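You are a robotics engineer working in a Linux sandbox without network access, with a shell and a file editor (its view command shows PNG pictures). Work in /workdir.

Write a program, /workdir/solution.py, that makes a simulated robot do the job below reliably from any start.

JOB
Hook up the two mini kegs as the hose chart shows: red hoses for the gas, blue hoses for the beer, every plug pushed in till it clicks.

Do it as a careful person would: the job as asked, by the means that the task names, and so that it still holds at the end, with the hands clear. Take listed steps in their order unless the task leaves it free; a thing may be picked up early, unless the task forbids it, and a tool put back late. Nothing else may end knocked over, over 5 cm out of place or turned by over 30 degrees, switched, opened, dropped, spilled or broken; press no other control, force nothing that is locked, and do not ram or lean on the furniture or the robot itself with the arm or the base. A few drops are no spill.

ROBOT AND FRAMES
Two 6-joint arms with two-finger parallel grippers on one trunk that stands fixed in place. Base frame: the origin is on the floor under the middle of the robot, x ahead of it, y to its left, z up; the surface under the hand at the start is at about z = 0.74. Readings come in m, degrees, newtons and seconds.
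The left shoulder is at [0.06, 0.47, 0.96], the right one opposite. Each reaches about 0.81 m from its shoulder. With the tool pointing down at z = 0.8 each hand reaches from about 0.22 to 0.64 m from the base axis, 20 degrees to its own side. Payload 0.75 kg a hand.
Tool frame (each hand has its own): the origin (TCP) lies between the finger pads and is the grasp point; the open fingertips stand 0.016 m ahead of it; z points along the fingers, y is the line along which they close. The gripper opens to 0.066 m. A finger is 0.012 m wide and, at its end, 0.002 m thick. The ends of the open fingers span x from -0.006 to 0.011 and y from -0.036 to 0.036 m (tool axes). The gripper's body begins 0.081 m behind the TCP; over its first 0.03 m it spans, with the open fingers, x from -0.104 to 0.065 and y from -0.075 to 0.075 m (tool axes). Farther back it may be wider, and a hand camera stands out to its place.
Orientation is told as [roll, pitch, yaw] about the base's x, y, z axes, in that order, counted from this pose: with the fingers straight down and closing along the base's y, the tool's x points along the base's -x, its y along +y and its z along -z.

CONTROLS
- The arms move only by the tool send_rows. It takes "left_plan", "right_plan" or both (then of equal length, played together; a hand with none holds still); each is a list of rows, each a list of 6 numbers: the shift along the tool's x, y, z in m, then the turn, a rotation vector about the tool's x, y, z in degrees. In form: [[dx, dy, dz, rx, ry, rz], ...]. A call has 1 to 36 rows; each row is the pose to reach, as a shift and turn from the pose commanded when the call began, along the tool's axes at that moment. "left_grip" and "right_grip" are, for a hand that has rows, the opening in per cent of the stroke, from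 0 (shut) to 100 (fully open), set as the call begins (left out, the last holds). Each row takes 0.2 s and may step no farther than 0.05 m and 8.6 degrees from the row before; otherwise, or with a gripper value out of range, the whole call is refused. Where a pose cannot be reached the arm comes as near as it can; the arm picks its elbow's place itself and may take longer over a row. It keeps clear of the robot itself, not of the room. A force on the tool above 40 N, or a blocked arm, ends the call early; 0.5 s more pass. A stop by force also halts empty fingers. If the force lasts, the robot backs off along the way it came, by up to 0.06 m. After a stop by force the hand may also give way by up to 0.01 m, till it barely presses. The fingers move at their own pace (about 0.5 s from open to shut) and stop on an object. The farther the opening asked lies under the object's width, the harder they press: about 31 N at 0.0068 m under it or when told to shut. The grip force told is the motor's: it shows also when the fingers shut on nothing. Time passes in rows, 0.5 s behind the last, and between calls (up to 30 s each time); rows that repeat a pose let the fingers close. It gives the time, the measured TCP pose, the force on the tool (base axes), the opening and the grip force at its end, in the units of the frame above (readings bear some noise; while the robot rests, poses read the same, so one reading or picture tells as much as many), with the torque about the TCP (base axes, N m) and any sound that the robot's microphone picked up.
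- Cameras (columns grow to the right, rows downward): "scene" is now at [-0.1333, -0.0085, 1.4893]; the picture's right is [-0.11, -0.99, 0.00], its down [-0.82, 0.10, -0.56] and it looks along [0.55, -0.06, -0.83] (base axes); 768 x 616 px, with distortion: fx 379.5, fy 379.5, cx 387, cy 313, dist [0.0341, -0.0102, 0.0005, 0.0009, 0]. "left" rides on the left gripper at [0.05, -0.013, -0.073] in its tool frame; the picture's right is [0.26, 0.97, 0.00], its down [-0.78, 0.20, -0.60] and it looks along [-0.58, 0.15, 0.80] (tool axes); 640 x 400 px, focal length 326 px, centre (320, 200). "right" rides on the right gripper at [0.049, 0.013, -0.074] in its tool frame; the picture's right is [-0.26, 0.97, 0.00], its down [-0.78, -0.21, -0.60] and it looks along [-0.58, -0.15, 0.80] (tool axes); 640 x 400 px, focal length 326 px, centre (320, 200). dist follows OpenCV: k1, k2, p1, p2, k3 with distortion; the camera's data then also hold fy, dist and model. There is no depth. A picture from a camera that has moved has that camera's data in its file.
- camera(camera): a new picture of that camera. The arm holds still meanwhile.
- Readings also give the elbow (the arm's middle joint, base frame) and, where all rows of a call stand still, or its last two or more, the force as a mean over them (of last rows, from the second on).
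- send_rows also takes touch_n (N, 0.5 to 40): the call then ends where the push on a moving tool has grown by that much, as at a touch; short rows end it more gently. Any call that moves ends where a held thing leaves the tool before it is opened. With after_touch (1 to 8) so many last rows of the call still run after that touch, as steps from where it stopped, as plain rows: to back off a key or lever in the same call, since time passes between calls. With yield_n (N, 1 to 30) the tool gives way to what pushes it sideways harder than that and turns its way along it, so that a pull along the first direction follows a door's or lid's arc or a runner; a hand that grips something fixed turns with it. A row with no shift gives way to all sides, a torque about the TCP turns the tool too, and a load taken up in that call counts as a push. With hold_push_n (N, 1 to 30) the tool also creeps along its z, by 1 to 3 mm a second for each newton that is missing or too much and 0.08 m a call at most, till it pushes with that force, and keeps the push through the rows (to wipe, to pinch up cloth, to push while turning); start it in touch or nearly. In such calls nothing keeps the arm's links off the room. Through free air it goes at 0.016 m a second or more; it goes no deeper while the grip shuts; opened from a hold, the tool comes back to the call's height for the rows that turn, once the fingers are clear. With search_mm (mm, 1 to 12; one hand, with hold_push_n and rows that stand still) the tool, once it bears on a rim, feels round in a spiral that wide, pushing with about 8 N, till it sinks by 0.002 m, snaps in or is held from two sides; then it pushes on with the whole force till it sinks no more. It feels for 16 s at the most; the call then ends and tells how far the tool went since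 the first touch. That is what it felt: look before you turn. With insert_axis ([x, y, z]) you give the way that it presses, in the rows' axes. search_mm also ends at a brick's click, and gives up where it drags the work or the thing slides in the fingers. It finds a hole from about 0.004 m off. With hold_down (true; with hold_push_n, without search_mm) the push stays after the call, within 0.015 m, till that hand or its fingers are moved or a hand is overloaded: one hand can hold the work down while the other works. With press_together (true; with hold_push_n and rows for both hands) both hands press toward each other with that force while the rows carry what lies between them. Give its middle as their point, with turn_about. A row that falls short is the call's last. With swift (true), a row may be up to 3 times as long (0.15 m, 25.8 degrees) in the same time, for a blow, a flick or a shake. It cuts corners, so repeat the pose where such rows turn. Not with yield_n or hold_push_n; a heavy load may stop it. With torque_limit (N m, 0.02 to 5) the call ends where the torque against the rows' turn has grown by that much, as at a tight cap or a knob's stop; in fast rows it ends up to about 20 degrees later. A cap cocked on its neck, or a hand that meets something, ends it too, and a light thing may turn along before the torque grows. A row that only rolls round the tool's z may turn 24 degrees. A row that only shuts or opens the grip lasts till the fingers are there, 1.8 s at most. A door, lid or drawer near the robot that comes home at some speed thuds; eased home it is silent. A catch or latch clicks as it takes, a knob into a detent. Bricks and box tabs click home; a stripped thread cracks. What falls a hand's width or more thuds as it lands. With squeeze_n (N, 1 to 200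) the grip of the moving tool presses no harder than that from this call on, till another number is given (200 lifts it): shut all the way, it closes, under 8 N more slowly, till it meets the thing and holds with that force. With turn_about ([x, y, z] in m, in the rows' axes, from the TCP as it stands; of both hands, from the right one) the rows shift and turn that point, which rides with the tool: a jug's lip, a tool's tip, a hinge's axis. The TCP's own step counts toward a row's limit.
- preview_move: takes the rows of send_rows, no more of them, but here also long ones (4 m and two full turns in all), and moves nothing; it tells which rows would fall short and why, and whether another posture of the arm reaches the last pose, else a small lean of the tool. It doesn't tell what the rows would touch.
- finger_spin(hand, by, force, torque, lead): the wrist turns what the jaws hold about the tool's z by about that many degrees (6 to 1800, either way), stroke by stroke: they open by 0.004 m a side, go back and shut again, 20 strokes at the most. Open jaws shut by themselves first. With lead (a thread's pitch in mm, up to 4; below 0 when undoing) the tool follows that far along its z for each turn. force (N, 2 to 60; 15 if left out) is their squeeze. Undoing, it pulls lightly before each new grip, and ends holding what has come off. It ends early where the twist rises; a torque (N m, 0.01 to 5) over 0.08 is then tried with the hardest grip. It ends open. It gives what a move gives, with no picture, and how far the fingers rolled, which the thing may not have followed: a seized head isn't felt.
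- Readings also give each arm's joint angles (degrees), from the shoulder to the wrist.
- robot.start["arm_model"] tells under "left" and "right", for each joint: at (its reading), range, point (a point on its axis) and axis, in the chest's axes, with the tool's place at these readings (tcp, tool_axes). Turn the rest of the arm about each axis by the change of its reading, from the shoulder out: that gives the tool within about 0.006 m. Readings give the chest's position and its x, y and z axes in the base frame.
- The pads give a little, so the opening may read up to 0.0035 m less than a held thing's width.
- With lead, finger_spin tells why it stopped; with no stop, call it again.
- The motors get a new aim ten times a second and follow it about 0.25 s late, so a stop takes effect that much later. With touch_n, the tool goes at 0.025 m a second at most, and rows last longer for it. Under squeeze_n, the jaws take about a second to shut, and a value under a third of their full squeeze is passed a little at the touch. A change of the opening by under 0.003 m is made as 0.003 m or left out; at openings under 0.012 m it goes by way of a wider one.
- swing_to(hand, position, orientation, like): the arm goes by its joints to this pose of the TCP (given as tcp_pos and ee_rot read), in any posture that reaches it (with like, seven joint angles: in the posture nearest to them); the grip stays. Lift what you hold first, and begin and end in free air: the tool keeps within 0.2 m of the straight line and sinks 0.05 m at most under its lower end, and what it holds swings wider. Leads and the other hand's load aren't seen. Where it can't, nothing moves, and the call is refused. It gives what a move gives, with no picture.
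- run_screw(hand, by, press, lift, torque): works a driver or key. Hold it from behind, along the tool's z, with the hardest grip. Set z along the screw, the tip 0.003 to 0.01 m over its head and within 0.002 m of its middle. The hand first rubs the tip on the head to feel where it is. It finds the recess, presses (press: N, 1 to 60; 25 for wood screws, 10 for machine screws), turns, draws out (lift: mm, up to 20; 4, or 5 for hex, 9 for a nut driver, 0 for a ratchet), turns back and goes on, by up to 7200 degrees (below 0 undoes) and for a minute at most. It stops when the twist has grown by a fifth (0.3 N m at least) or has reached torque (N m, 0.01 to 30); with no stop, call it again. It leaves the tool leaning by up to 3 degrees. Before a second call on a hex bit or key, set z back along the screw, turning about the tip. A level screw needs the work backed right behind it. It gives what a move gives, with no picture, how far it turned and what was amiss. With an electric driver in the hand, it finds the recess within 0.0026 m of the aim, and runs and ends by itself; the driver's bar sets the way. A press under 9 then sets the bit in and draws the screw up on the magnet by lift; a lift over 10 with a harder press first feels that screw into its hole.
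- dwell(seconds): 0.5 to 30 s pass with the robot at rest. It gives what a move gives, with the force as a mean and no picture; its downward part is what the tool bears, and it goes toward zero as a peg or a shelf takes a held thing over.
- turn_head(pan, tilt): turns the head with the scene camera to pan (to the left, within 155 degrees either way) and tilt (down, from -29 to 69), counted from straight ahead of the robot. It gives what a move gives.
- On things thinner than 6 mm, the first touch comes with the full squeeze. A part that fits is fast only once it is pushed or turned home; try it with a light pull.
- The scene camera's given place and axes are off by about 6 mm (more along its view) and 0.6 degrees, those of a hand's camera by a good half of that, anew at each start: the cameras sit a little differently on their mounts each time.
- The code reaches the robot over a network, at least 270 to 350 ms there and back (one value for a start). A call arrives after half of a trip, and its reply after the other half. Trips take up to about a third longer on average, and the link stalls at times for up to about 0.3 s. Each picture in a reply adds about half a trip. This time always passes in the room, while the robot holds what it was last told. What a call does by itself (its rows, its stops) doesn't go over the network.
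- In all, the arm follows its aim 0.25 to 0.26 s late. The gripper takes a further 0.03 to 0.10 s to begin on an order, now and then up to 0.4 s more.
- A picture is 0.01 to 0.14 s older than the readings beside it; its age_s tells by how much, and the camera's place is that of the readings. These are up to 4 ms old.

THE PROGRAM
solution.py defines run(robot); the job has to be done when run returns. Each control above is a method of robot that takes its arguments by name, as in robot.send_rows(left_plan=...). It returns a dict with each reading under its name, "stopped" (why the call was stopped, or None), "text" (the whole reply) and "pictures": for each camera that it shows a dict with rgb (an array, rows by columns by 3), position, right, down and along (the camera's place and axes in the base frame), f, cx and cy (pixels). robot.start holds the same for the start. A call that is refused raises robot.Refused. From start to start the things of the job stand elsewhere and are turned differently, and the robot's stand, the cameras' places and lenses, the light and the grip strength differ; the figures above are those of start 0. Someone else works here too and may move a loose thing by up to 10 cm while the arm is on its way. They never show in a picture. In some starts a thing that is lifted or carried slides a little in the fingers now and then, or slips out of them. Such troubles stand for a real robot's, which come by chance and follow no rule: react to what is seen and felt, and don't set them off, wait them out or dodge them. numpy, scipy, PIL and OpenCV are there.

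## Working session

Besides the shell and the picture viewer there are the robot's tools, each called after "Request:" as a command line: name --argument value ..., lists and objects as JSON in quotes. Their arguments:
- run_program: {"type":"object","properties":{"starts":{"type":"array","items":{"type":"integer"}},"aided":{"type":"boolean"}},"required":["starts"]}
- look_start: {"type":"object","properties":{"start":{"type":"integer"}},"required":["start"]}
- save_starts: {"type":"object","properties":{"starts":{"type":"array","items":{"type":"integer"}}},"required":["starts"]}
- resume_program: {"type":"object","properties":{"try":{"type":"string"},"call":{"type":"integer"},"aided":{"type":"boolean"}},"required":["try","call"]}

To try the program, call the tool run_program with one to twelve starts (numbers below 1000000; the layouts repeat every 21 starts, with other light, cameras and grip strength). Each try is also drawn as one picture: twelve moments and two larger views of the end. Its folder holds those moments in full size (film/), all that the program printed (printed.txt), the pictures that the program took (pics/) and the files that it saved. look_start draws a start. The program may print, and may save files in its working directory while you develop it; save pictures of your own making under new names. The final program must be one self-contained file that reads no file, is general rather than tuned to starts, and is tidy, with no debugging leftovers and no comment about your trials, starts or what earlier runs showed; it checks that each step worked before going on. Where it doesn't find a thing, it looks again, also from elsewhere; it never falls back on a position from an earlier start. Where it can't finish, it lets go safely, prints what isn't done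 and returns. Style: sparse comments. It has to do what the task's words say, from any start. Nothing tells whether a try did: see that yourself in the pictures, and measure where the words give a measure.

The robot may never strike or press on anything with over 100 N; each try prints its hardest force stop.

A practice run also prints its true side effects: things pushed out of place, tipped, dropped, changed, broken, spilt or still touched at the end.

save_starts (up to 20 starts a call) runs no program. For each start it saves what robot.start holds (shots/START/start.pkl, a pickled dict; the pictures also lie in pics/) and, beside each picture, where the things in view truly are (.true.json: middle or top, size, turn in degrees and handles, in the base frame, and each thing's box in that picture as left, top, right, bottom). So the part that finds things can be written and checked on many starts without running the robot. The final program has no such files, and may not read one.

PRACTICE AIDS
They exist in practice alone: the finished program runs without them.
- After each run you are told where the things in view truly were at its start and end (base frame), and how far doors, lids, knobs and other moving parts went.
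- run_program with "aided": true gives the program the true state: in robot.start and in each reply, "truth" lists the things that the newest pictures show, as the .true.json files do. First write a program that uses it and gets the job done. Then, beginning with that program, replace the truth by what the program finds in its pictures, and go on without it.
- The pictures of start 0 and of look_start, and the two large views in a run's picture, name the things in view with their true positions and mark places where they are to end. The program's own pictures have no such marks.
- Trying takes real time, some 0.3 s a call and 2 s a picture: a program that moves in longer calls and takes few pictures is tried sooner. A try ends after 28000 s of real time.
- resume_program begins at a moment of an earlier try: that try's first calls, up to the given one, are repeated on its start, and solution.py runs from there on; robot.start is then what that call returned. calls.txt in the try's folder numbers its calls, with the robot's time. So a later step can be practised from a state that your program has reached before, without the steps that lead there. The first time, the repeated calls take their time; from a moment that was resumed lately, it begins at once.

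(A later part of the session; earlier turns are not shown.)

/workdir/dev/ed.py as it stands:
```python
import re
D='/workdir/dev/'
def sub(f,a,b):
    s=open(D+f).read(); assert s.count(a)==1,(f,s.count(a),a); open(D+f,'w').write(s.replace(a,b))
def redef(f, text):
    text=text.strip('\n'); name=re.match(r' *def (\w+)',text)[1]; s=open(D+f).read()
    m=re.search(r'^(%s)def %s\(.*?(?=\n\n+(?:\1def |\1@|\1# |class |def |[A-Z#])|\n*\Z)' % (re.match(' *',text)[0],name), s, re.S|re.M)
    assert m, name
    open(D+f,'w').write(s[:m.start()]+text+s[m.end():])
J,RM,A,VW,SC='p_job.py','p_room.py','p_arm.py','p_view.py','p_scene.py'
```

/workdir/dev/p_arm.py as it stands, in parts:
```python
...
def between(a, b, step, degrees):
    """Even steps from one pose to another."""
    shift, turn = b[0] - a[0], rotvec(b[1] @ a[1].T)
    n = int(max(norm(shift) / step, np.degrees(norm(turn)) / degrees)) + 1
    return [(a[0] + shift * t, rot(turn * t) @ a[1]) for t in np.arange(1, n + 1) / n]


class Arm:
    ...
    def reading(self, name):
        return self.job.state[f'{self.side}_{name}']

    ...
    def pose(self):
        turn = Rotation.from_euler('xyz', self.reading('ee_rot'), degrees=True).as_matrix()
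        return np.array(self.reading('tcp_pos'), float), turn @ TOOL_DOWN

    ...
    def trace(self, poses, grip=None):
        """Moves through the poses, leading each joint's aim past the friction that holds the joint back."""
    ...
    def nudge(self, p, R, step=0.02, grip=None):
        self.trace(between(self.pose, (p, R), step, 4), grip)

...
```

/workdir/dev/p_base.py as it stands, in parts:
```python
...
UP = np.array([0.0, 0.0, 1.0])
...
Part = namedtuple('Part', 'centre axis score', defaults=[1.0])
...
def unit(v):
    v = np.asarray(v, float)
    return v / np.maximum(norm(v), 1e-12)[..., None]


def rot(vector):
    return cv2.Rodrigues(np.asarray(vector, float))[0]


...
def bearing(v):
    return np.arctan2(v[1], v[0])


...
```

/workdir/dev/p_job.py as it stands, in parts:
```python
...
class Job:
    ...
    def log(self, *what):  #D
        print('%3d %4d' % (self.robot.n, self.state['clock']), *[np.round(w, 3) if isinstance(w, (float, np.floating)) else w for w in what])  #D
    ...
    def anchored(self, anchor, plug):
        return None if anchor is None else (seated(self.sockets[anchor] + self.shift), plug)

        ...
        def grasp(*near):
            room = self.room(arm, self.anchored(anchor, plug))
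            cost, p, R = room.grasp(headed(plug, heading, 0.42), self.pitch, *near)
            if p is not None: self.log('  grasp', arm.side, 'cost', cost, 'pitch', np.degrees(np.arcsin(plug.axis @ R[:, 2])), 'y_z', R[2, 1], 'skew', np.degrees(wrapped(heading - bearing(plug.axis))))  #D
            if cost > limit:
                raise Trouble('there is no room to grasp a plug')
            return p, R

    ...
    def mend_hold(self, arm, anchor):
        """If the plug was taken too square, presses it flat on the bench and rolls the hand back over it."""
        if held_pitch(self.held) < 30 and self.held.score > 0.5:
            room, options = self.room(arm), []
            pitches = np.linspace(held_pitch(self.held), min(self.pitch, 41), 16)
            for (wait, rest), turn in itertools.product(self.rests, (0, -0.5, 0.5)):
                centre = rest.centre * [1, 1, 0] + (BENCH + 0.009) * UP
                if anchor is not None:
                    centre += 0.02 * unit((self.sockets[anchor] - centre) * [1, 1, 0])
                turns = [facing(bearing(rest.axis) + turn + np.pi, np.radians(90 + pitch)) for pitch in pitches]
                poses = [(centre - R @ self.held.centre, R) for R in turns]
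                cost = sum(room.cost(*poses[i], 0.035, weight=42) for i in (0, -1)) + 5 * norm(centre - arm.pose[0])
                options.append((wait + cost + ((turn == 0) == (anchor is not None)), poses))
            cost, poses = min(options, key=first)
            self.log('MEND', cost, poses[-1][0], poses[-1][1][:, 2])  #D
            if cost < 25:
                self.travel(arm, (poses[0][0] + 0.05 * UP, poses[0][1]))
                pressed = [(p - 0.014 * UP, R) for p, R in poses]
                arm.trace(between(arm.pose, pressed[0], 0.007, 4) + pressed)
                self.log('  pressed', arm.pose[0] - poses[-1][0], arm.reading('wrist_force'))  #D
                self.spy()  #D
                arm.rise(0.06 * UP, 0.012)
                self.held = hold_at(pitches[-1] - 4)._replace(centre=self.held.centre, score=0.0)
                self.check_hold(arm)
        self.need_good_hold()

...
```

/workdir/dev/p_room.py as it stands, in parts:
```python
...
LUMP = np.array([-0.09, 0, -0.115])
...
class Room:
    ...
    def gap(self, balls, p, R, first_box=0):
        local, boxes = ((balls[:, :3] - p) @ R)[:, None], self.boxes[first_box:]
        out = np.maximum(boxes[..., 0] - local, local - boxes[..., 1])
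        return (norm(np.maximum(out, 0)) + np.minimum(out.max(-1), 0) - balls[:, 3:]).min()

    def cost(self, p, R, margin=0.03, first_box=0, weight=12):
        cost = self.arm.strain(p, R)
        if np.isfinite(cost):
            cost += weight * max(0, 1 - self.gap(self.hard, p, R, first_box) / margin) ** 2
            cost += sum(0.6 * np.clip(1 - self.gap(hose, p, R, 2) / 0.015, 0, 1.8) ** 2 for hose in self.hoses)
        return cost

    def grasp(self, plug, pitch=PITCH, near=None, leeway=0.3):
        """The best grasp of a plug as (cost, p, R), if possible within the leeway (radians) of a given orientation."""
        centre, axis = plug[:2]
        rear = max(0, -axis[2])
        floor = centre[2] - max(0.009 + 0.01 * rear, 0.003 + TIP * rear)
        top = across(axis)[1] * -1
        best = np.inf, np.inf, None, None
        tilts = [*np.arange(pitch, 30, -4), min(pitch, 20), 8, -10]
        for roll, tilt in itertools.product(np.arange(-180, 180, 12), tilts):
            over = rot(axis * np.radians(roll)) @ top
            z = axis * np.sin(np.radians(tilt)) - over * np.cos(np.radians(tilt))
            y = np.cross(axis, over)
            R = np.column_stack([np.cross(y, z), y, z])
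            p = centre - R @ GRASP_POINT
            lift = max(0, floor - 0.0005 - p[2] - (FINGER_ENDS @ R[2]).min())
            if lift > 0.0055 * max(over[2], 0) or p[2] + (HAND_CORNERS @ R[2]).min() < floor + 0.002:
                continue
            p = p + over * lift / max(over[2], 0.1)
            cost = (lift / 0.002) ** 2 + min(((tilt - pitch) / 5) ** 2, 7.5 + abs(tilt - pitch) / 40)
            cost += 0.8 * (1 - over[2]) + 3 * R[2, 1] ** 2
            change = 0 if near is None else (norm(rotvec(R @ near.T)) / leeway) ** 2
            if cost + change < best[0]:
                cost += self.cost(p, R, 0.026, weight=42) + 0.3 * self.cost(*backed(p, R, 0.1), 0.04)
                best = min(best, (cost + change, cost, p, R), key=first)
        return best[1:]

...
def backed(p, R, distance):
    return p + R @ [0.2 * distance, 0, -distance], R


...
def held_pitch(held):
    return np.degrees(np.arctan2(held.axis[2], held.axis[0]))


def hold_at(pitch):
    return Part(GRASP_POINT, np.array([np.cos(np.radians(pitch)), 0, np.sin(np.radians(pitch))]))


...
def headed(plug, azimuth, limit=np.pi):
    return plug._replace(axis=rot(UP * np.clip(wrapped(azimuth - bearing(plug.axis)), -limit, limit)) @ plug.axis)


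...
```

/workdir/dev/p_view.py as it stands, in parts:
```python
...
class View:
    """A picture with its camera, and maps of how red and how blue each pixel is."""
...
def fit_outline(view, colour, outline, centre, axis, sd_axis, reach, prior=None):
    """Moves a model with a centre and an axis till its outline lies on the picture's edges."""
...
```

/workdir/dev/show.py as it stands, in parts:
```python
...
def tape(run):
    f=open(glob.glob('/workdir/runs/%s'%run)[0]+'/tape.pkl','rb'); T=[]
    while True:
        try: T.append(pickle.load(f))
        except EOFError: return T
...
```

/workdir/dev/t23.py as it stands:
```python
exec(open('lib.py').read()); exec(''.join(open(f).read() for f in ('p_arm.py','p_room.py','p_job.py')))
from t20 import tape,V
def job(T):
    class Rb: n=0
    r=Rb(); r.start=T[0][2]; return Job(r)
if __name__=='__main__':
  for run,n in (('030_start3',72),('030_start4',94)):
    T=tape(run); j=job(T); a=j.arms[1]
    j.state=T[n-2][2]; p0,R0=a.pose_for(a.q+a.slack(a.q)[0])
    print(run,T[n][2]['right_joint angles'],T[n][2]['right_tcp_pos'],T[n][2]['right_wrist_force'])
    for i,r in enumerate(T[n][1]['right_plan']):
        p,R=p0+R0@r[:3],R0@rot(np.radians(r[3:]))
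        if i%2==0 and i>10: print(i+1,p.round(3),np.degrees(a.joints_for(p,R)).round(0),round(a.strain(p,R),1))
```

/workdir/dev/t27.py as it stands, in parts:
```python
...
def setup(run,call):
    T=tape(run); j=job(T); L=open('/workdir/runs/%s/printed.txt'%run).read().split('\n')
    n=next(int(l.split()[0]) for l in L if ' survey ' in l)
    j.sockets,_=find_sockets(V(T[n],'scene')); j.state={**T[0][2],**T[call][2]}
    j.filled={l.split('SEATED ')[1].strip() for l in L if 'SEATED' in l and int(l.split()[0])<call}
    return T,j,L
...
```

```bash
cd /workdir; cat dev/p_view.py
```

```text
# ---------------------------------------------------------------- pictures

class View:
    """A picture with its camera, and maps of how red and how blue each pixel is."""

    def __init__(self, pic, mount=(0, 0, 0)):
        self.rgb = np.asarray(pic['rgb'], np.float32)
        self.R = Rotation.from_matrix(np.column_stack([pic['right'], pic['down'], pic['along']])).as_matrix()
        self.pos = pic['position'] + self.R @ mount
        self.f = float(pic['f'])
        self.K = np.array([[self.f, 0, pic['cx']], [0, pic.get('fy', self.f), pic['cy']], [0, 0, 1.0]])
        self.K[:2, 2] -= 0.5
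        self.dist = np.array(pic.get('dist', np.zeros(5)), float)
        self.smooth = cv2.GaussianBlur(self.rgb, (0, 0), 0.7)
        self.colour = {colour: tint(self.smooth, colour) for colour in ('red', 'blue')}

    def project(self, points):
        c = (np.asarray(points, float) - self.pos) @ self.R
        z = np.maximum(c[..., 2], 1e-3)
        x, y = c[..., 0] / z, c[..., 1] / z
        if self.dist.any():
            k1, k2, p1, p2, k3 = self.dist[:5]
            r2 = np.minimum(x * x + y * y, 3.0)
            g = 1 + r2 * (k1 + r2 * (k2 + r2 * k3))
            x, y = (x * g + 2 * p1 * x * y + p2 * (r2 + 2 * x * x), y * g + 2 * p2 * x * y + p1 * (r2 + 2 * y * y))
        return np.stack([self.K[0, 0] * x + self.K[0, 2], self.K[1, 1] * y + self.K[1, 2]], -1)

    def rays(self, uv):
        uv = np.asarray(uv, float)
        n = cv2.undistortPoints(uv.reshape(-1, 1, 2), self.K, self.dist).reshape(uv.shape)
        return unit(np.concatenate([n, np.ones(n.shape[:-1] + (1,))], -1) @ self.R.T)

    def at_height(self, uv, z):
        d = self.rays(uv)
        return self.pos + d * ((z - self.pos[2]) / d[..., 2])[..., None]

    def depth(self, points):
        return (np.asarray(points) - self.pos) @ self.R[:, 2]

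    def shows(self, uv, margin=0):
        h, w = self.rgb.shape[:2]
        return ((uv >= margin) & (uv <= np.array([w, h]) - 1 - margin)).all(-1)


def tint(rgb, colour):
    """How surely pixels have the hoses' red or blue, from 0 to 1."""
    r, g, b = rgb[..., 0], rgb[..., 1], rgb[..., 2]
    if colour == 'red':
        strength = (r - g - 1.2 * np.abs(g - b)) / (r + g + 20)
    else:
        strength = np.minimum(b - r, 2.2 * (b - g)) / (b + r + 20)
    return np.clip((strength - 0.08) / 0.24, 0, 1)


def sample(image, uv):
    flat = np.asarray(uv, np.float32).reshape(-1, 2)
    parts = [cv2.remap(image, flat[None, i:i + 30000], None, cv2.INTER_LINEAR, borderMode=cv2.BORDER_REPLICATE)[0]
             for i in range(0, len(flat), 30000)]
    return np.concatenate(parts).reshape(uv.shape[:-1] + image.shape[2:])


def edge_profiles(view, colour, uv, normal, coloured, reach):
    """How clear an edge is (0 to 1) at each half pixel along each normal, and where exactly it lies."""
    t = np.arange(-reach - 2.5, reach + 2.51, 0.5)
    line = uv[:, None] + t[None, :, None] * normal[:, None]
    tangent = (normal[:, ::-1] * [1, -1])[:, None]
    rgb = sum(sample(view.smooth, line + k * tangent) for k in (-1, 0, 1)) / 3
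    i = np.arange(5, len(t) - 5)
    slope = norm(rgb[:, 2:] - rgb[:, :-2])
    before, here, after = slope[:, i - 2], slope[:, i - 1], slope[:, i]
    peak = (here >= before) & (here > after)
    place = t[i] + 0.25 * (after - before) / np.where(peak, 2 * here - before - after + 1e-6, np.inf)
    clear = 1 - np.exp(-(here / (3 + 0.04 * norm(rgb[:, i]))) ** 2)
    s = tint(rgb, colour)
    drop = (s[:, i - 5] + s[:, i - 3] - s[:, i + 3] - s[:, i + 5]) / 2
    clear = clear * np.where(coloured[:, None], np.clip(2 * drop, 0, 1), 1)
    return place, clear * peak * view.shows(line[:, i], 1)


def fit_outline(view, colour, outline, centre, axis, sd_axis, reach, prior=None):
    """Moves a model with a centre and an axis till its outline lies on the picture's edges."""
    prior = axis if prior is None else prior
    stiff = np.r_[np.full(3, 1 / 0.01), np.full(2, 1 / np.radians(sd_axis)), 1 / 0.1] ** 2
    swell = score = 0.0
    for reach in (reach, reach, max(2, reach // 2), 2, 2):
        if view.depth(centre) < 0.04:
            return Part(centre, axis, 0.0)
        points, tangents, outward, coloured = outline(view, centre, axis)
        uv = view.project(points)
        normal = unit(view.project(points + 1e-5 * tangents) - uv)[:, ::-1] * [1, -1]
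        normal *= np.sign(np.sum(normal * (view.project(points + 1e-5 * outward) - uv), 1))[:, None]
        place, clear = edge_profiles(view, colour, uv, normal, coloured, reach)
        a, b = across(axis)
        arm = points - centre
        moves = [np.broadcast_to(e, arm.shape) for e in np.eye(3)] + [np.cross(a, arm), np.cross(b, arm)]
        J = [np.sum((view.project(points + 1e-5 * m) - uv) * normal, 1) / 1e-5 for m in moves]
        J = np.column_stack(J + [coloured])
        back = np.cross(axis, prior)
        pull = stiff * np.r_[0, 0, 0, back @ a, back @ b, -swell]
        place = place - swell * coloured[:, None]
        x = np.zeros(6)
        for share in (1, 0.7, 0.5, 0.35, 0.25, 0.2):
            width = share * reach
            miss = place - (J @ x)[:, None]
            near = clear * np.exp(-0.5 * (miss / width) ** 2)
            near *= np.where(coloured, 1, min(1, 0.8 / width))[:, None] / (near.sum(1, keepdims=True) + 0.2) / width
            x = np.linalg.solve(J.T @ (J * near.sum(1)[:, None]) + np.diag(stiff), J.T @ (near * place).sum(1) + pull)
        centre, axis, swell = centre + x[:3], rot(x[3] * a + x[4] * b) @ axis, swell + x[5]
        match = (clear * np.exp(-0.5 * (miss / 0.7) ** 2)).max(1)
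        score = match.mean() * min(1, 2 * match[coloured].mean())
    return Part(centre, axis, float(score))


# A plug's profile: (place along the axis from the middle of its coloured body towards the tip, radius).
PROFILE = 0.001 * np.array([(28, 0), (28, 2.6), (27, 3.75), (14.5, 3.75), (14.5, 7.9), (13, 9), (7, 9), (3.5, 8.4),
                            (0, 8.4), (-3.5, 9), (-11.85, 9), (-14.8, 5.9), (-20.8, 5), (-20.8, 0)])
BODY = (np.arange(13) >= 3) & (np.arange(13) <= 10)
RIMS = np.array([1, 2, 3, 4, 5, 10, 11, 12])
SIDES = {2: 9, 5: 6, 7: 2, 9: 7, 10: 3, 11: 4}
TIP = PROFILE[0, 0]
RING_RADII = 0.011, 0.0055


def plug_outline(view, centre, axis, held=False):
    """Visible points on a plug's outline and colour borders, with tangents and outward directions."""
    eye = view.pos - centre
    e1 = unit(eye - (eye @ axis) * axis)
    frame = np.array([axis, e1, np.cross(axis, e1)])
    eye = frame @ eye
    run = unit(np.diff(PROFILE, axis=0))
    normals = run[:, ::-1] * [1, -1]

    def spun(flat, phi):
        return np.stack([flat[..., 0] + 0 * phi, flat[..., 1] * np.cos(phi), flat[..., 1] * np.sin(phi)], -1)

    rim = np.concatenate([np.full(int(PROFILE[k, 1] * 4400), k) for k in RIMS])
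    phi = np.concatenate([(np.arange(n) + 0.5) * 2 * np.pi / n for n in np.bincount(rim)[RIMS]])
    points = spun(PROFILE[rim], phi)
    front, rear = [np.sum(spun(normals[k], phi) * (eye - points), 1) > 0 for k in (rim - 1, rim)]
    border = BODY[rim - 1] != BODY[rim]
    keep = np.where(border, front & rear, front != rear) | (front & rear & (rim == 4))
    forward = np.where(border, BODY[rim], rear)
    coloured = (BODY[rim] | border) & ~((rim <= 5) & (eye[0] > PROFILE[4, 0]))
    parts = [[v[keep] for v in (points, spun(np.array([0, 1.0]), phi + np.pi / 2),
                                spun(np.where(forward[:, None], -run[rim], run[rim - 1]), phi), coloured)]]
    face = np.repeat(list(SIDES), list(SIDES.values()))
    share = np.concatenate([(np.arange(n) + 0.5) / n for n in SIDES.values()])[:, None]
    flat = PROFILE[face] * (1 - share) + PROFILE[face + 1] * share
    cos = (np.sum(normals[face] * flat, 1) - normals[face, 0] * eye[0]) / (normals[face, 1] * max(eye[1], 1e-4))
    keep = (np.abs(cos) < 0.98) & ~(held & BODY[face] & (flat[:, 0] > -0.005))
    for sign in (1, -1):
        phi = sign * np.arccos(np.clip(cos, -1, 1))
        parts.append([v[keep] for v in (spun(flat, phi), spun(run[face], phi), spun(normals[face], phi), BODY[face])])
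    points, tangents, outward, coloured = [np.concatenate(v) for v in zip(*parts)]
    sight = points[:, None] + unit(eye - points)[:, None] * np.arange(0.001, 0.04, 0.0015)[:, None]
    inside = np.interp(-sight[..., 0], -PROFILE[:, 0], PROFILE[:, 1]) - 0.0003 > norm(sight[..., 1:])
    seen = ~inside.any(1)
    return centre + points[seen] @ frame, tangents[seen] @ frame, outward[seen] @ frame, coloured[seen]


def held_outline(view, centre, axis):
    return plug_outline(view, centre, axis, held=True)


def fit_held(view, colour, centre, axis, hinge):
    """The plug between the fingers, which may have pivoted about their closing line."""
    ray = unit(centre - view.pos)
    starts = [(centre + ray * far, rot(hinge * turn) @ axis) for turn in (0, -0.15, 0.15) for far in (0, -0.003, 0.003)]
    fits = [fit_outline(view, colour, held_outline, *start, 15, 5, axis) for start in starts]
    if max(fit.score for fit in fits) < 0.7:
        for turn, slide, far in itertools.product((0, -0.3, 0.3, -0.6, 0.6), (0, -0.005, 0.005, -0.01, 0.01), (-0.003, 0.003)):
            turned = rot(hinge * turn) @ axis
            fits.append(fit_outline(view, colour, held_outline, centre + slide * turned + ray * far, turned, 15, 7))
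    return max(fits, key=lambda fit: fit.score)


def ring_outline(view, centre, axis):
    a, b = across(axis)
    phi = np.r_[np.arange(64) / 64, np.arange(24) / 24][:, None] * 2 * np.pi
    out = np.cos(phi) * a + np.sin(phi) * b
    radius, sign = np.repeat([RING_RADII, (1, -1)], (64, 24), 1)[..., None]
    return centre + radius * out, np.cross(axis, out), sign * out, np.ones(len(out), bool)


def grid_points(view, centre, radius, step, depths):
    """Places round a guess: across the line of sight on a grid, along it at shares of the distance."""
    ray = centre - view.pos
    a, b = across(unit(ray))
    t = np.arange(-radius, radius + 1e-9, step)
    u, v = [w.ravel() for w in np.meshgrid(t, t)]
    near = np.hypot(u, v) <= radius
    plane = ray + u[near, None] * a + v[near, None] * b
    return view.pos + np.concatenate([plane * share for share in depths])


def best_apart(view, places, scores, count, least, apart):
    """Indices of the best-scoring places that lie apart in the picture."""
    uv, scores, found = view.project(places), scores.copy(), []
    while len(found) < count and scores.max() > least:
        found.append(scores.argmax())
        scores[norm(uv - uv[found[-1]]) < apart * view.f / view.depth(places[found[-1]])] = -9
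    return found


def template_score(view, colour, places, parts):
    """Weighted sum over parts (weight, offsets) of the colour found at each place plus the offsets."""
    uv = view.project(places)
    middle = places.mean(0)
    scale = (view.depth(middle) / view.depth(places))[:, None, None]
    total = 0
    for weight, offsets in parts:
        shift = view.project(middle + offsets) - view.project(middle)
        total = total + weight * sample(view.colour[colour], uv[:, None] + scale * shift).mean(1)
    return total * view.shows(uv)


def find_rings(view, colour, guess, axis, radius):
    """Socket rings near a guess, as (centre, axis, score)."""
    a, b = across(axis)
    phi = np.arange(16)[:, None] * np.pi / 8
    circle = np.cos(phi) * a + np.sin(phi) * b
    parts = [(1, 0.0083 * circle), (-0.8, 0.0135 * circle), (-0.5, 0.0025 * circle[::4])]
    spread = min(0.3, radius / norm(guess - view.pos))
    places = grid_points(view, guess, radius, 0.001 + radius / 100, 1 + spread * np.linspace(-1, 1, 5))
    scores = template_score(view, colour, places, parts)
    return [fit_outline(view, colour, ring_outline, places[i], axis, 4, 4)
            for i in best_apart(view, places, scores, 7, 0.2, 0.008)]


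def plug_template(ray, axis):
    side = unit(np.cross(axis, ray))
    along = np.cross(ray, side)
    sin, cos = axis @ along, abs(axis @ ray)
    half = 0.0135 * sin + 0.0075 * cos

    def at(s, t):
        return np.array([a * along + b * side for a in s for b in t])

    return [(1, at(np.linspace(-0.7, 0.7, 4) * half, (-0.0062, 0.0062))),
            (-0.7, at(np.linspace(-0.7, 0.7, 3) * half, (-0.0115, 0.0115))),
            (-0.3, at((half + 0.004,), (-0.006, 0, 0.006))),
            (-0.3, at((-0.0175 * sin - 0.005 * cos,), (-0.003, 0.003))),
            (0.2, at((-0.026 * sin - 0.005 * cos, -0.032 * sin - 0.005 * cos), (0,)))]


def find_plugs(view, colour, guess, axis, radius, sd_axis):
    """Plugs near a guess, as (centre, axis, score). The axis points to the tip."""
    ray = unit(guess - view.pos)
    spread = min(0.3, radius / norm(guess - view.pos))
    places = grid_points(view, guess, radius, 0.002, 1 + spread * np.linspace(-1, 1, 5))
    places = places[sample(cv2.blur(view.colour[colour], (9, 9)), view.project(places)) > 0.3]
    if not len(places):
        return []
    turns = np.radians(np.arange(-min(2 * sd_axis, 165), min(2 * sd_axis, 180) + 1, 15))
    axes = [rot(ray * t) @ axis for t in turns - turns[np.abs(turns).argmin()]]
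    scores = np.array([template_score(view, colour, places, plug_template(ray, a)) for a in axes])
    tips = (0, -0.4, 0.4, -0.8, 0.8)[:1 + 2 * (sd_axis > 12) + 2 * (sd_axis > 24)]
    reach = max(3, int(0.0028 * view.f / view.depth(guess)))

    def best_fit(starts):
        return max((fit_outline(view, colour, plug_outline, *start, sd_axis, reach) for start in starts),
                   key=lambda fit: fit.score)

    found = []
    for i in best_apart(view, places, scores.max(0), 3 + 2 * (radius > 0.05), 0.25, 0.012):
        a = axes[scores[:, i].argmax()]
        side = unit(np.cross(a, ray))
        fit = best_fit((places[i], rot(side * t) @ a) for t in tips)
        if fit.score < 0.7 and len(found) <= 2 * (radius > 0.05):
            # A hose that lies against a plug makes it look wider and nearer.
            place = view.pos + unit(places[i] - view.pos) * norm(guess - view.pos)
            fit = best_fit([fit[:2]] + [(place + s * side + t * a, rot(ray * turn) @ a) for turn in (-0.2, 0, 0.2)
                                        for s in (-0.006, -0.003, 0, 0.003, 0.006) for t in (-0.004, 0, 0.004)])
        found.append(fit)
    return found


# A finger's outline near its end, in tool axes from the middle of its inner face: outer edge, end, inner edge.
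FINGER_EDGES = 0.001 * np.array([[(12, 12.5, -6), (7.9, 1.9, 16)], [(7.9, 0, 16), (-2, 0, 16)], [(-2, 0, 16), (-9.8, 2.1, -6)]])


def fit_mount(view, p, R, width):
    """How far a hand's camera sits from its given place (in its own axes), told by the fingers, and the score."""
    share = np.arange(0.05, 1, 0.1)[:, None]
    points = np.vstack([a + share * (b - a) for a, b in FINGER_EDGES]) + [0, width / 2, 0]
    tangents = np.repeat(FINGER_EDGES[:, 1] - FINGER_EDGES[:, 0], len(share), 0)
    points, tangents = p + np.vstack([points, points * [1, -1, 1]]) @ R.T, np.vstack([tangents, tangents * [-1, 1, -1]]) @ R.T
    outward = unit(view.project(points + 0.01 * tangents) - view.project(points))[:, ::-1] * [-1, 1]
    light, best = np.log(view.smooth.max(-1) + 10), np.zeros(3)
    for step, n, reach in ((0.0012, 11, 3), (0.0004, 4, 1.5), (0.00013, 4, 0.8)):
        shifts = best + np.mgrid[-n:n + 1, -n:n + 1, -n:n + 1].reshape(3, -1).T * step * [1, 1, 2]
        uv = view.project(points - (shifts @ view.R.T)[:, None])
        scores = np.tanh(2 * (sample(light, uv + reach * outward) - sample(light, uv - reach * outward))).mean(1)
        best = shifts[scores.argmax()]
    return best, scores.max()
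```

```bash
cd /workdir/dev; cat t27.py | head -40; cat > t60.py <<'E'
import pickle,sys,numpy as np
f=open('/workdir/runs/042_start30/tape.pkl','rb');T=[]
while 1:
    try:T.append(pickle.load(f))
    except EOFError:break
for n in (320,321,322,324,333,334,345,346):
    r=T[n][2]; print(n,T[n][0],r.get('left_tcp_pos'),r.get('left_ee_rot'),r.get('left_wrist_force'),r.get('left_wrist_torque'),r.get('left_joint angles'))
print(T[322][2]['text'][:900])
for t in T[323][2]['truth']:
    if 'plug' not in t['name']: print(t)
E
python3 t60.py | cut -c1-400
```

```text
from t23 import *
import re,sys
np.set_printoptions(precision=3,suppress=True,linewidth=200)
def setup(run,call):
    T=tape(run); j=job(T); L=open('/workdir/runs/%s/printed.txt'%run).read().split('\n')
    n=next(int(l.split()[0]) for l in L if ' survey ' in l)
    j.sockets,_=find_sockets(V(T[n],'scene')); j.state={**T[0][2],**T[call][2]}
    j.filled={l.split('SEATED ')[1].strip() for l in L if 'SEATED' in l and int(l.split()[0])<call}
    return T,j,L
def parts(room,plug):
    centre,axis=plug[:2]; rear=max(0,-axis[2]); floor=centre[2]-max(0.009+0.01*rear,0.003+TIP*rear); top=-across(axis)[1]
    for tilt in (43,35):
      for roll in (-24,-12,0,12,24):
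        over=rot(axis*np.radians(roll))@top; z=axis*np.sin(np.radians(tilt))-over*np.cos(np.radians(tilt)); y=np.cross(axis,over); R=np.column_stack([np.cross(y,z),y,z]); p=centre-R@GRASP_POINT
        q=room.arm.joints_for(p,R)
        print('   ',tilt,roll,'lift %.1f'%(1000*(floor-0.0005-p[2]-(FINGER_ENDS@R[2]).min())),'strain %.1f'%room.arm.strain(p,R),'gap %.0f'%(1000*room.gap(room.hard,p,R)),'hose',[round(1000*room.gap(h,p,R,2)) for h in room.hoses[-1:]],'back %.1f'%room.cost(*backed(p,R,.1),.04), None if q is None else np.degrees(q).round(0))
if __name__=='__main__':
  for run,call,anchor in (('032_start4',157,'stout keg BEER'),('032_start8',255,'splitter PALE'),('032_start8',417,'splitter STOUT'),('032_start5',60,'tap PALE')):
    T,j,L=setup(run,call); l=next(l for l in L if l.split()[:1]==[str(call)] and 'sight' in l); c,a,s=eval(l.split('sight ')[1].split('] [')[0]+']')[0]
    arm=j.arms[list(T[call][2]['pictures'])[0]=='right']; plug=Part(np.array(c),unit(a)); print(run,arm.side,plug[:2],j.sockets[anchor])
    parts(j.room(arm,j.anchored(anchor,plug)),plug)
  print(np.degrees(arm.range).T)
320 send_rows [0.4226, 0.5496, 0.8327] [-11.2, 19.7, -28.8] [-15.2, 0.2, 25.6] [-1.36, -3.35, 0.07] [-10.5, 30.0, 0.0, 95.2, -3.5, 77.2, -36.0]
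321 camera None None None None None
322 send_rows [0.4089, 0.5491, 0.7961] [-11.8, 19.7, -27.3] [-1.1, -1.2, -7.7] [0.1, -0.25, -0.02] [-11.3, 32.5, 0.0, 99.4, -2.8, 70.8, -35.1]
324 send_rows [0.4149, 0.5507, 0.805] [-11.1, 18.6, -26.9] [1.7, 0.2, -6.2] [0.1, 0.03, -0.02] [-11.4, 31.6, 0.0, 98.7, -2.7, 71.3, -35.3]
333 camera None None None None None
334 send_rows [0.4268, 0.5524, 0.826] [-10.5, 17.0, -30.4] [-7.1, -1.5, -1.3] [0.07, -0.35, -0.09] [-11.1, 29.8, 0.0, 96.4, -3.2, 73.6, -38.5]
345 camera None None None None None
346 send_rows [0.4232, 0.5509, 0.822] [-11.2, 16.6, -30.0] [-8.2, -1.9, -0.4] [0.06, -0.35, -0.03] [-11.4, 29.8, 0.0, 97.4, -2.4, 72.8, -38.7]
clock: 649.9
left_tcp_pos: [0.4089, 0.5491, 0.7961]
left_ee_rot: [-11.8, 19.7, -27.3]
left_wrist_force: [-1.1, -1.2, -7.7]
left_wrist_torque: [0.1, -0.25, -0.02]
left_grip_width: 0.036
left_grasp_force: 0.0
left_joint angles: [-11.3, 32.5, 0.0, 99.4, -2.8, 70.8, -35.1]
left_elbow: [0.2671, 0.5121, 1.181]
right_tcp_pos: [0.2446, -0.4527, 1.0975]
right_ee_rot: [-0.2, -0.1, 0.1]
right_wrist_force: [0.1, -0.5, 0.8]
right_wrist_torque: [0.01, 0.02, 0.0]
right_grip_width: 0.0295
right_grasp_force: 0.2
right_joint angles: [5.7, -32.3, 0.0, 112.4, -0.2, 99.9, 5.4]
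right_elbow: [-0.05, -0.4809, 1.2448]
left joints allow a turn about the tool's z of: [140.0, -210.0]
chest position: [-0.0004, 0.0001, 0.96]
chest axes: [[1.0, 0.0, 0.0], [0.0, 1.0, 0.0], [0.0, 0.0, 1.0]]
head pan, tilt: [0.0, 48.1]
stops so far: 1, the hardest at 40 N
stopped in row 5 (left hand): the force on the tool passed its lim
{'name': 'red gas hose', 'centre': [0.463, 0.188, 0.744], 'corners': [[0.439, -0.027, 0.749], [0.439, -0.027, 0.749], [0.487, 0.402, 0.749], [0.487, 0.402, 0.749]], 'top_z': 0.749}
{'name': 'red gas hose', 'centre': [0.581, 0.255, 0.999], 'corners': [[0.563, 0.316, 1.015], [0.601, 0.148, 0.958], [0.604, 0.147, 0.987], [0.568, 0.321, 0.964]], 'top_z': 1.073}
{'name': 'red gas hose', 'centre': [0.519, 0.399, 0.851], 'corners': [[0.407, 0.534, 0.758], [0.57, 0.253, 0.857], [0.572, 0.256, 0.886], [0.407, 0.534, 0.758]], 'top_z': 0.924}
{'name': 'blue beer hose', 'centre': [0.608, -0.069, 1.021], 'corners': [[0.597, -0.205, 0.925], [0.6, -0.203, 0.954], [0.611, 0.091, 0.966], [0.61, 0.092, 0.958]], 'top_z': 1.068}
{'name': 'blue beer hose', 'centre': [0.586, -0.178, 1.036], 'corners': [[0.567, -0.071, 1.001], [0.598, -0.286, 0.925], [0.602, -0.284, 0.954], [0.568, -0.071, 1.016]], 'top_z': 1.098}
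{'name': 'long drilled pipe', 'centre': [0.39, -0.533, 0.759], 'size': [0.022, 0.022, 0.155], 'yaw': -90.0, 'tilt': 90, 'foot_top_z': [0.748, 0.77]}
```

```bash
cd /workdir/dev; cat > t61.py <<'E'
from t27 import *
T,j,L=setup('042_start30',320)
arm=j.arms[0]; j.shift=np.array([-0.009,-0.008,0])*0.7
room=j.room(arm); print(j.sockets['regulator OUT'], arm.pose[0], room.gap(room.hard,*arm.pose))
plug=Part(np.array([0.391,0.544,0.756]),unit([-0.81,0.53,-0.25]))
room=j.room(arm,j.anchored('splitter STOUT',plug))
c,p,R=room.grasp(headed(plug,bearing(plug.axis)+0.22),43)
print(c,[round(room.gap(room.hard,*backed(p,R,d)),3) for d in (0,.01,.022,.035,.05,.07,.1)], arm.pose[0]+arm.pose[1]@LUMP)
for t in T[len(T)-1][2].get('truth',[]): 
    if 'plug' in t['name']: print(t['centre'],end=' ')
E
python3 t61.py; cd ..; python3 dev/show.py 042_start30 1 4 323@0,200,200,400 2>&1 | tail -1
```

```text
[0.581 0.439 0.899] [0.423 0.55  0.833] 0.005532351023562327
2.4688852524529645 [np.float64(0.024), np.float64(0.015), np.float64(0.006), np.float64(-0.0), np.float64(-0.007), np.float64(-0.003), np.float64(0.015)] [0.541 0.51  0.909]
[0.57, 0.432, 0.91] [0.57, 0.357, 0.832] [0.57, 0.305, 0.832] [0.602, 0.148, 0.933] [0.57, -0.016, 0.933] [0.57, 0.253, 0.832] [0.611, 0.092, 0.933] [0.598, -0.205, 0.9] [0.571, -0.072, 0.933] [0.598, -0.285, 0.9] 
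```

View /workdir/v/m.png

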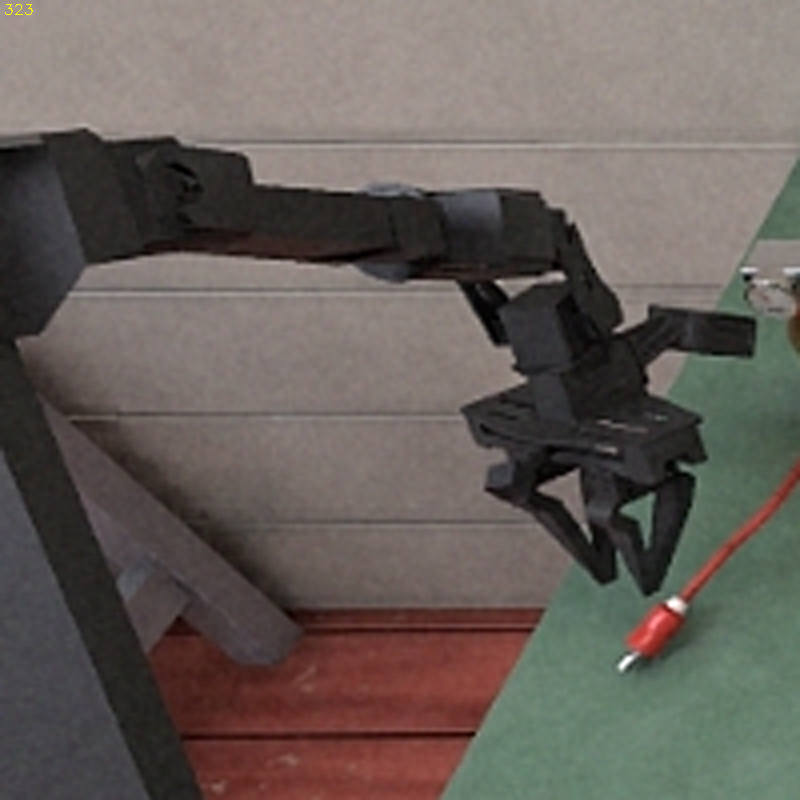

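```bash
cd /workdir/dev; cat > t62.py <<'E'
from t27 import *
import time
for call in (31,34,36,38,44,49):
    T,j,L=setup('042_start2',call)
    st={}
    for e in T[:call+1]:
        if not isinstance(e[2],str): st.update(e[2])
    j.state=st; arm=j.arms[1]; p,R=arm.pose
    view=View(dict(T[call][2]['pictures']['right'],rgb=cv2.imdecode(T[call][2]['pictures']['right']['rgb'],-1)),np.array([3.2,2.53,2.94])/1000)
    held=Part(np.array([3.4,1.4,10.3])/1000,hold_at(41.4).axis); centre=p+R@held.centre; axis=R@held.axis; hinge=R[:,1]; ray=unit(centre-view.pos)
    out=[];t=time.time()
    for turn in (0,.3,-.3,.6,-.6,.9,-.9,1.2,-1.2):
        turned=rot(hinge*turn)@axis
        f=max([fit_outline(view,'blue',held_outline,centre+s*turned+ray*far,turned,15,7) for s in (0,-.005,.005,-.01,.01) for far in (-.003,.003)],key=lambda f:f.score)
        out.append((turn,round(f.score,2),round(held_pitch(Part(0,f.axis@R)))))
    print(call,out,round(time.time()-t,2))
E
python3 t62.py; grep -h " held " ../runs/04[12]_start*/printed.txt | awk '{for(i=1;i<=NF;i++) if($i=="side") print int($(i+2)*20)/20}' | sort -n | uniq -c | tr '\n' ';'
```

```text
31 [(0, 0.31, 23), (0.3, 0.35, 20), (-0.3, 0.2, 34), (0.6, 0.49, 1), (-0.6, 0.17, 63), (0.9, 0.71, -15), (-0.9, 0.07, 91), (1.2, 0.71, -15), (-1.2, 0.09, 120)] 0.8
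34 [(0, 0.4, 15), (0.3, 0.4, 18), (-0.3, 0.19, 34), (0.6, 0.4, 17), (-0.6, 0.21, 65), (0.9, 0.72, -15), (-0.9, 0.09, 91), (1.2, 0.72, -15), (-1.2, 0.08, 115)] 0.83
36 [(0, 0.42, 20), (0.3, 0.44, 12), (-0.3, 0.21, 41), (0.6, 0.47, 15), (-0.6, 0.19, 66), (0.9, 0.72, -15), (-0.9, 0.07, 83), (1.2, 0.72, -15), (-1.2, 0.12, 111)] 0.79
38 [(0, 0.44, 20), (0.3, 0.49, 9), (-0.3, 0.25, 29), (0.6, 0.49, 9), (-0.6, 0.15, 63), (0.9, 0.73, -15), (-0.9, 0.09, 85), (1.2, 0.67, -15), (-1.2, 0.1, 121)] 0.81
44 [(0, 0.24, 21), (0.3, 0.35, 13), (-0.3, 0.2, 25), (0.6, 0.44, 13), (-0.6, 0.18, 71), (0.9, 0.55, -12), (-0.9, 0.08, 85), (1.2, 0.68, -23), (-1.2, 0.08, 102)] 0.79
49 [(0, 0.18, 12), (0.3, 0.17, 7), (-0.3, 0.09, 52), (0.6, 0.27, 2), (-0.6, 0.12, 86), (0.9, 0.32, -11), (-0.9, 0.14, 87), (1.2, 0.67, -37), (-1.2, 0.1, 98)] 0.8
      1 0.15;      1 0.25;      1 0.35;      9 0.4;      8 0.45;     38 0.5;     63 0.55;    119 0.6;    149 0.65;    228 0.7;    362 0.75;    321 0.8;     88 0.85;      6 0.9;
```

```bash
cd /workdir/dev; cat > e50.py <<'E'
exec(open('/workdir/dev/ed.py').read())
sub(VW,'''    if max(fit.score for fit in fits) < 0.7:
        for turn, slide, far in itertools.product((0, -0.3, 0.3, -0.6, 0.6), (0, -0.005, 0.005, -0.01, 0.01), (-0.003, 0.003)):
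            turned = rot(hinge * turn) @ axis
            fits.append(fit_outline(view, colour, held_outline, centre + slide * turned + ray * far, turned, 15, 7))
''','''    for enough, turns in ((0.7, (0, -0.3, 0.3, -0.6, 0.6)), (0.55, (-0.9, 0.9, -1.2, 1.2))):
        if max(fit.score for fit in fits) < enough:
            for turn, slide, far in itertools.product(turns, (0, -0.005, 0.005, -0.01, 0.01), (-0.003, 0.003)):
                turned = rot(hinge * turn) @ axis
                fits.append(fit_outline(view, colour, held_outline, centre + slide * turned + ray * far, turned, 15, 7))
''')
sub(RM,'''                cost += self.cost(p, R, 0.026, weight=42) + 0.3 * self.cost(*backed(p, R, 0.1), 0.04)
''','''                cost += self.cost(p, R, 0.026, weight=42) + 0.3 * self.cost(*backed(p, R, 0.1), 0.04)
                cost += 35 * max(0, 1 - self.gap(self.hard, *backed(p, R, 0.05)) / 0.02) ** 2
''')
sub(J,'''                pressed = [(p - 0.014 * UP, R) for p, R in poses]
                arm.trace(between(arm.pose, pressed[0], 0.007, 4) + pressed)
''','''                arm.nudge(poses[0][0] - 0.003 * UP, poses[0][1], 0.007)
                sink = max(arm.pose[0][2] - poses[0][0][2], -0.003) - 0.006
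                self.log('  touched', arm.pose[0] - poses[0][0], arm.reading('wrist_force'))  #D
                arm.trace([(p + sink * UP, R) for p, R in poses])
''')
E
python3 e50.py; grep -B3 -A3 "MEND inf" ../runs/042_start2[16]/printed.txt | cut -c1-200 | grep -v spy
```

```text
../runs/042_start21/printed.txt-333  643   grasp left cost 10.184 pitch 24.096 y_z -0.519 skew 13.473
../runs/042_start21/printed.txt-334  646   shut 16.4 [-1.0828 -0.8592 -0.7574]
../runs/042_start21/printed.txt-336  648   held [ 4.3 -0.8 10.3] pitch 26.7 side -1.1 0.838 0.016 [([0.413, 0.056, 0.814], 63)]
../runs/042_start21/printed.txt:336  648 MEND inf [0.3686 0.0375 0.754 ] [-0.439   0.4875 -0.7547]
../runs/042_start21/printed.txt-336  648 stand up 0.018 15.0
../runs/042_start21/printed.txt-336  648 travel left [0.4377 0.0498 0.9767] cost 0.096 gap 0.04
--
../runs/042_start26/printed.txt-358  724   grasp left cost 8.219 pitch 20.351 y_z -0.0 skew 13.422
../runs/042_start26/printed.txt-359  726   shut 16.8 [-0.1989 -0.825  -1.4474]
../runs/042_start26/printed.txt-361  729   held [ 1.6 -1.  11.6] pitch 20.9 side 1.2 0.828 0.017 [([0.397, 0.057, 0.814], 56)]
../runs/042_start26/printed.txt:361  729 MEND inf [0.3486 0.0678 0.7567] [-0.439   0.4875 -0.7547]
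../runs/042_start26/printed.txt-Trying again: the plug sits badly in the fingers
../runs/042_start26/printed.txt-361  729 TROUBLE the plug sits badly in the fingers
--
../runs/042_start26/printed.txt-381  771   grasp left cost 10.019 pitch 30.777 y_z 0.0 skew 14.107
../runs/042_start26/printed.txt-382  773   shut 16.8 [ 0.6595  0.311  -1.6973]
../runs/042_start26/printed.txt-384  776   held [ 1.4 -0.9 11.3] pitch 25.6 side 1.2 0.784 0.017 [([0.36, 0.056, 0.808], 72)]
../runs/042_start26/printed.txt:384  776 MEND inf [0.3124 0.0297 0.7566] [-0.517   0.4039 -0.7547]
../runs/042_start26/printed.txt-Trying again: the plug sits badly in the fingers
../runs/042_start26/printed.txt-384  776 TROUBLE the plug sits badly in the fingers
```

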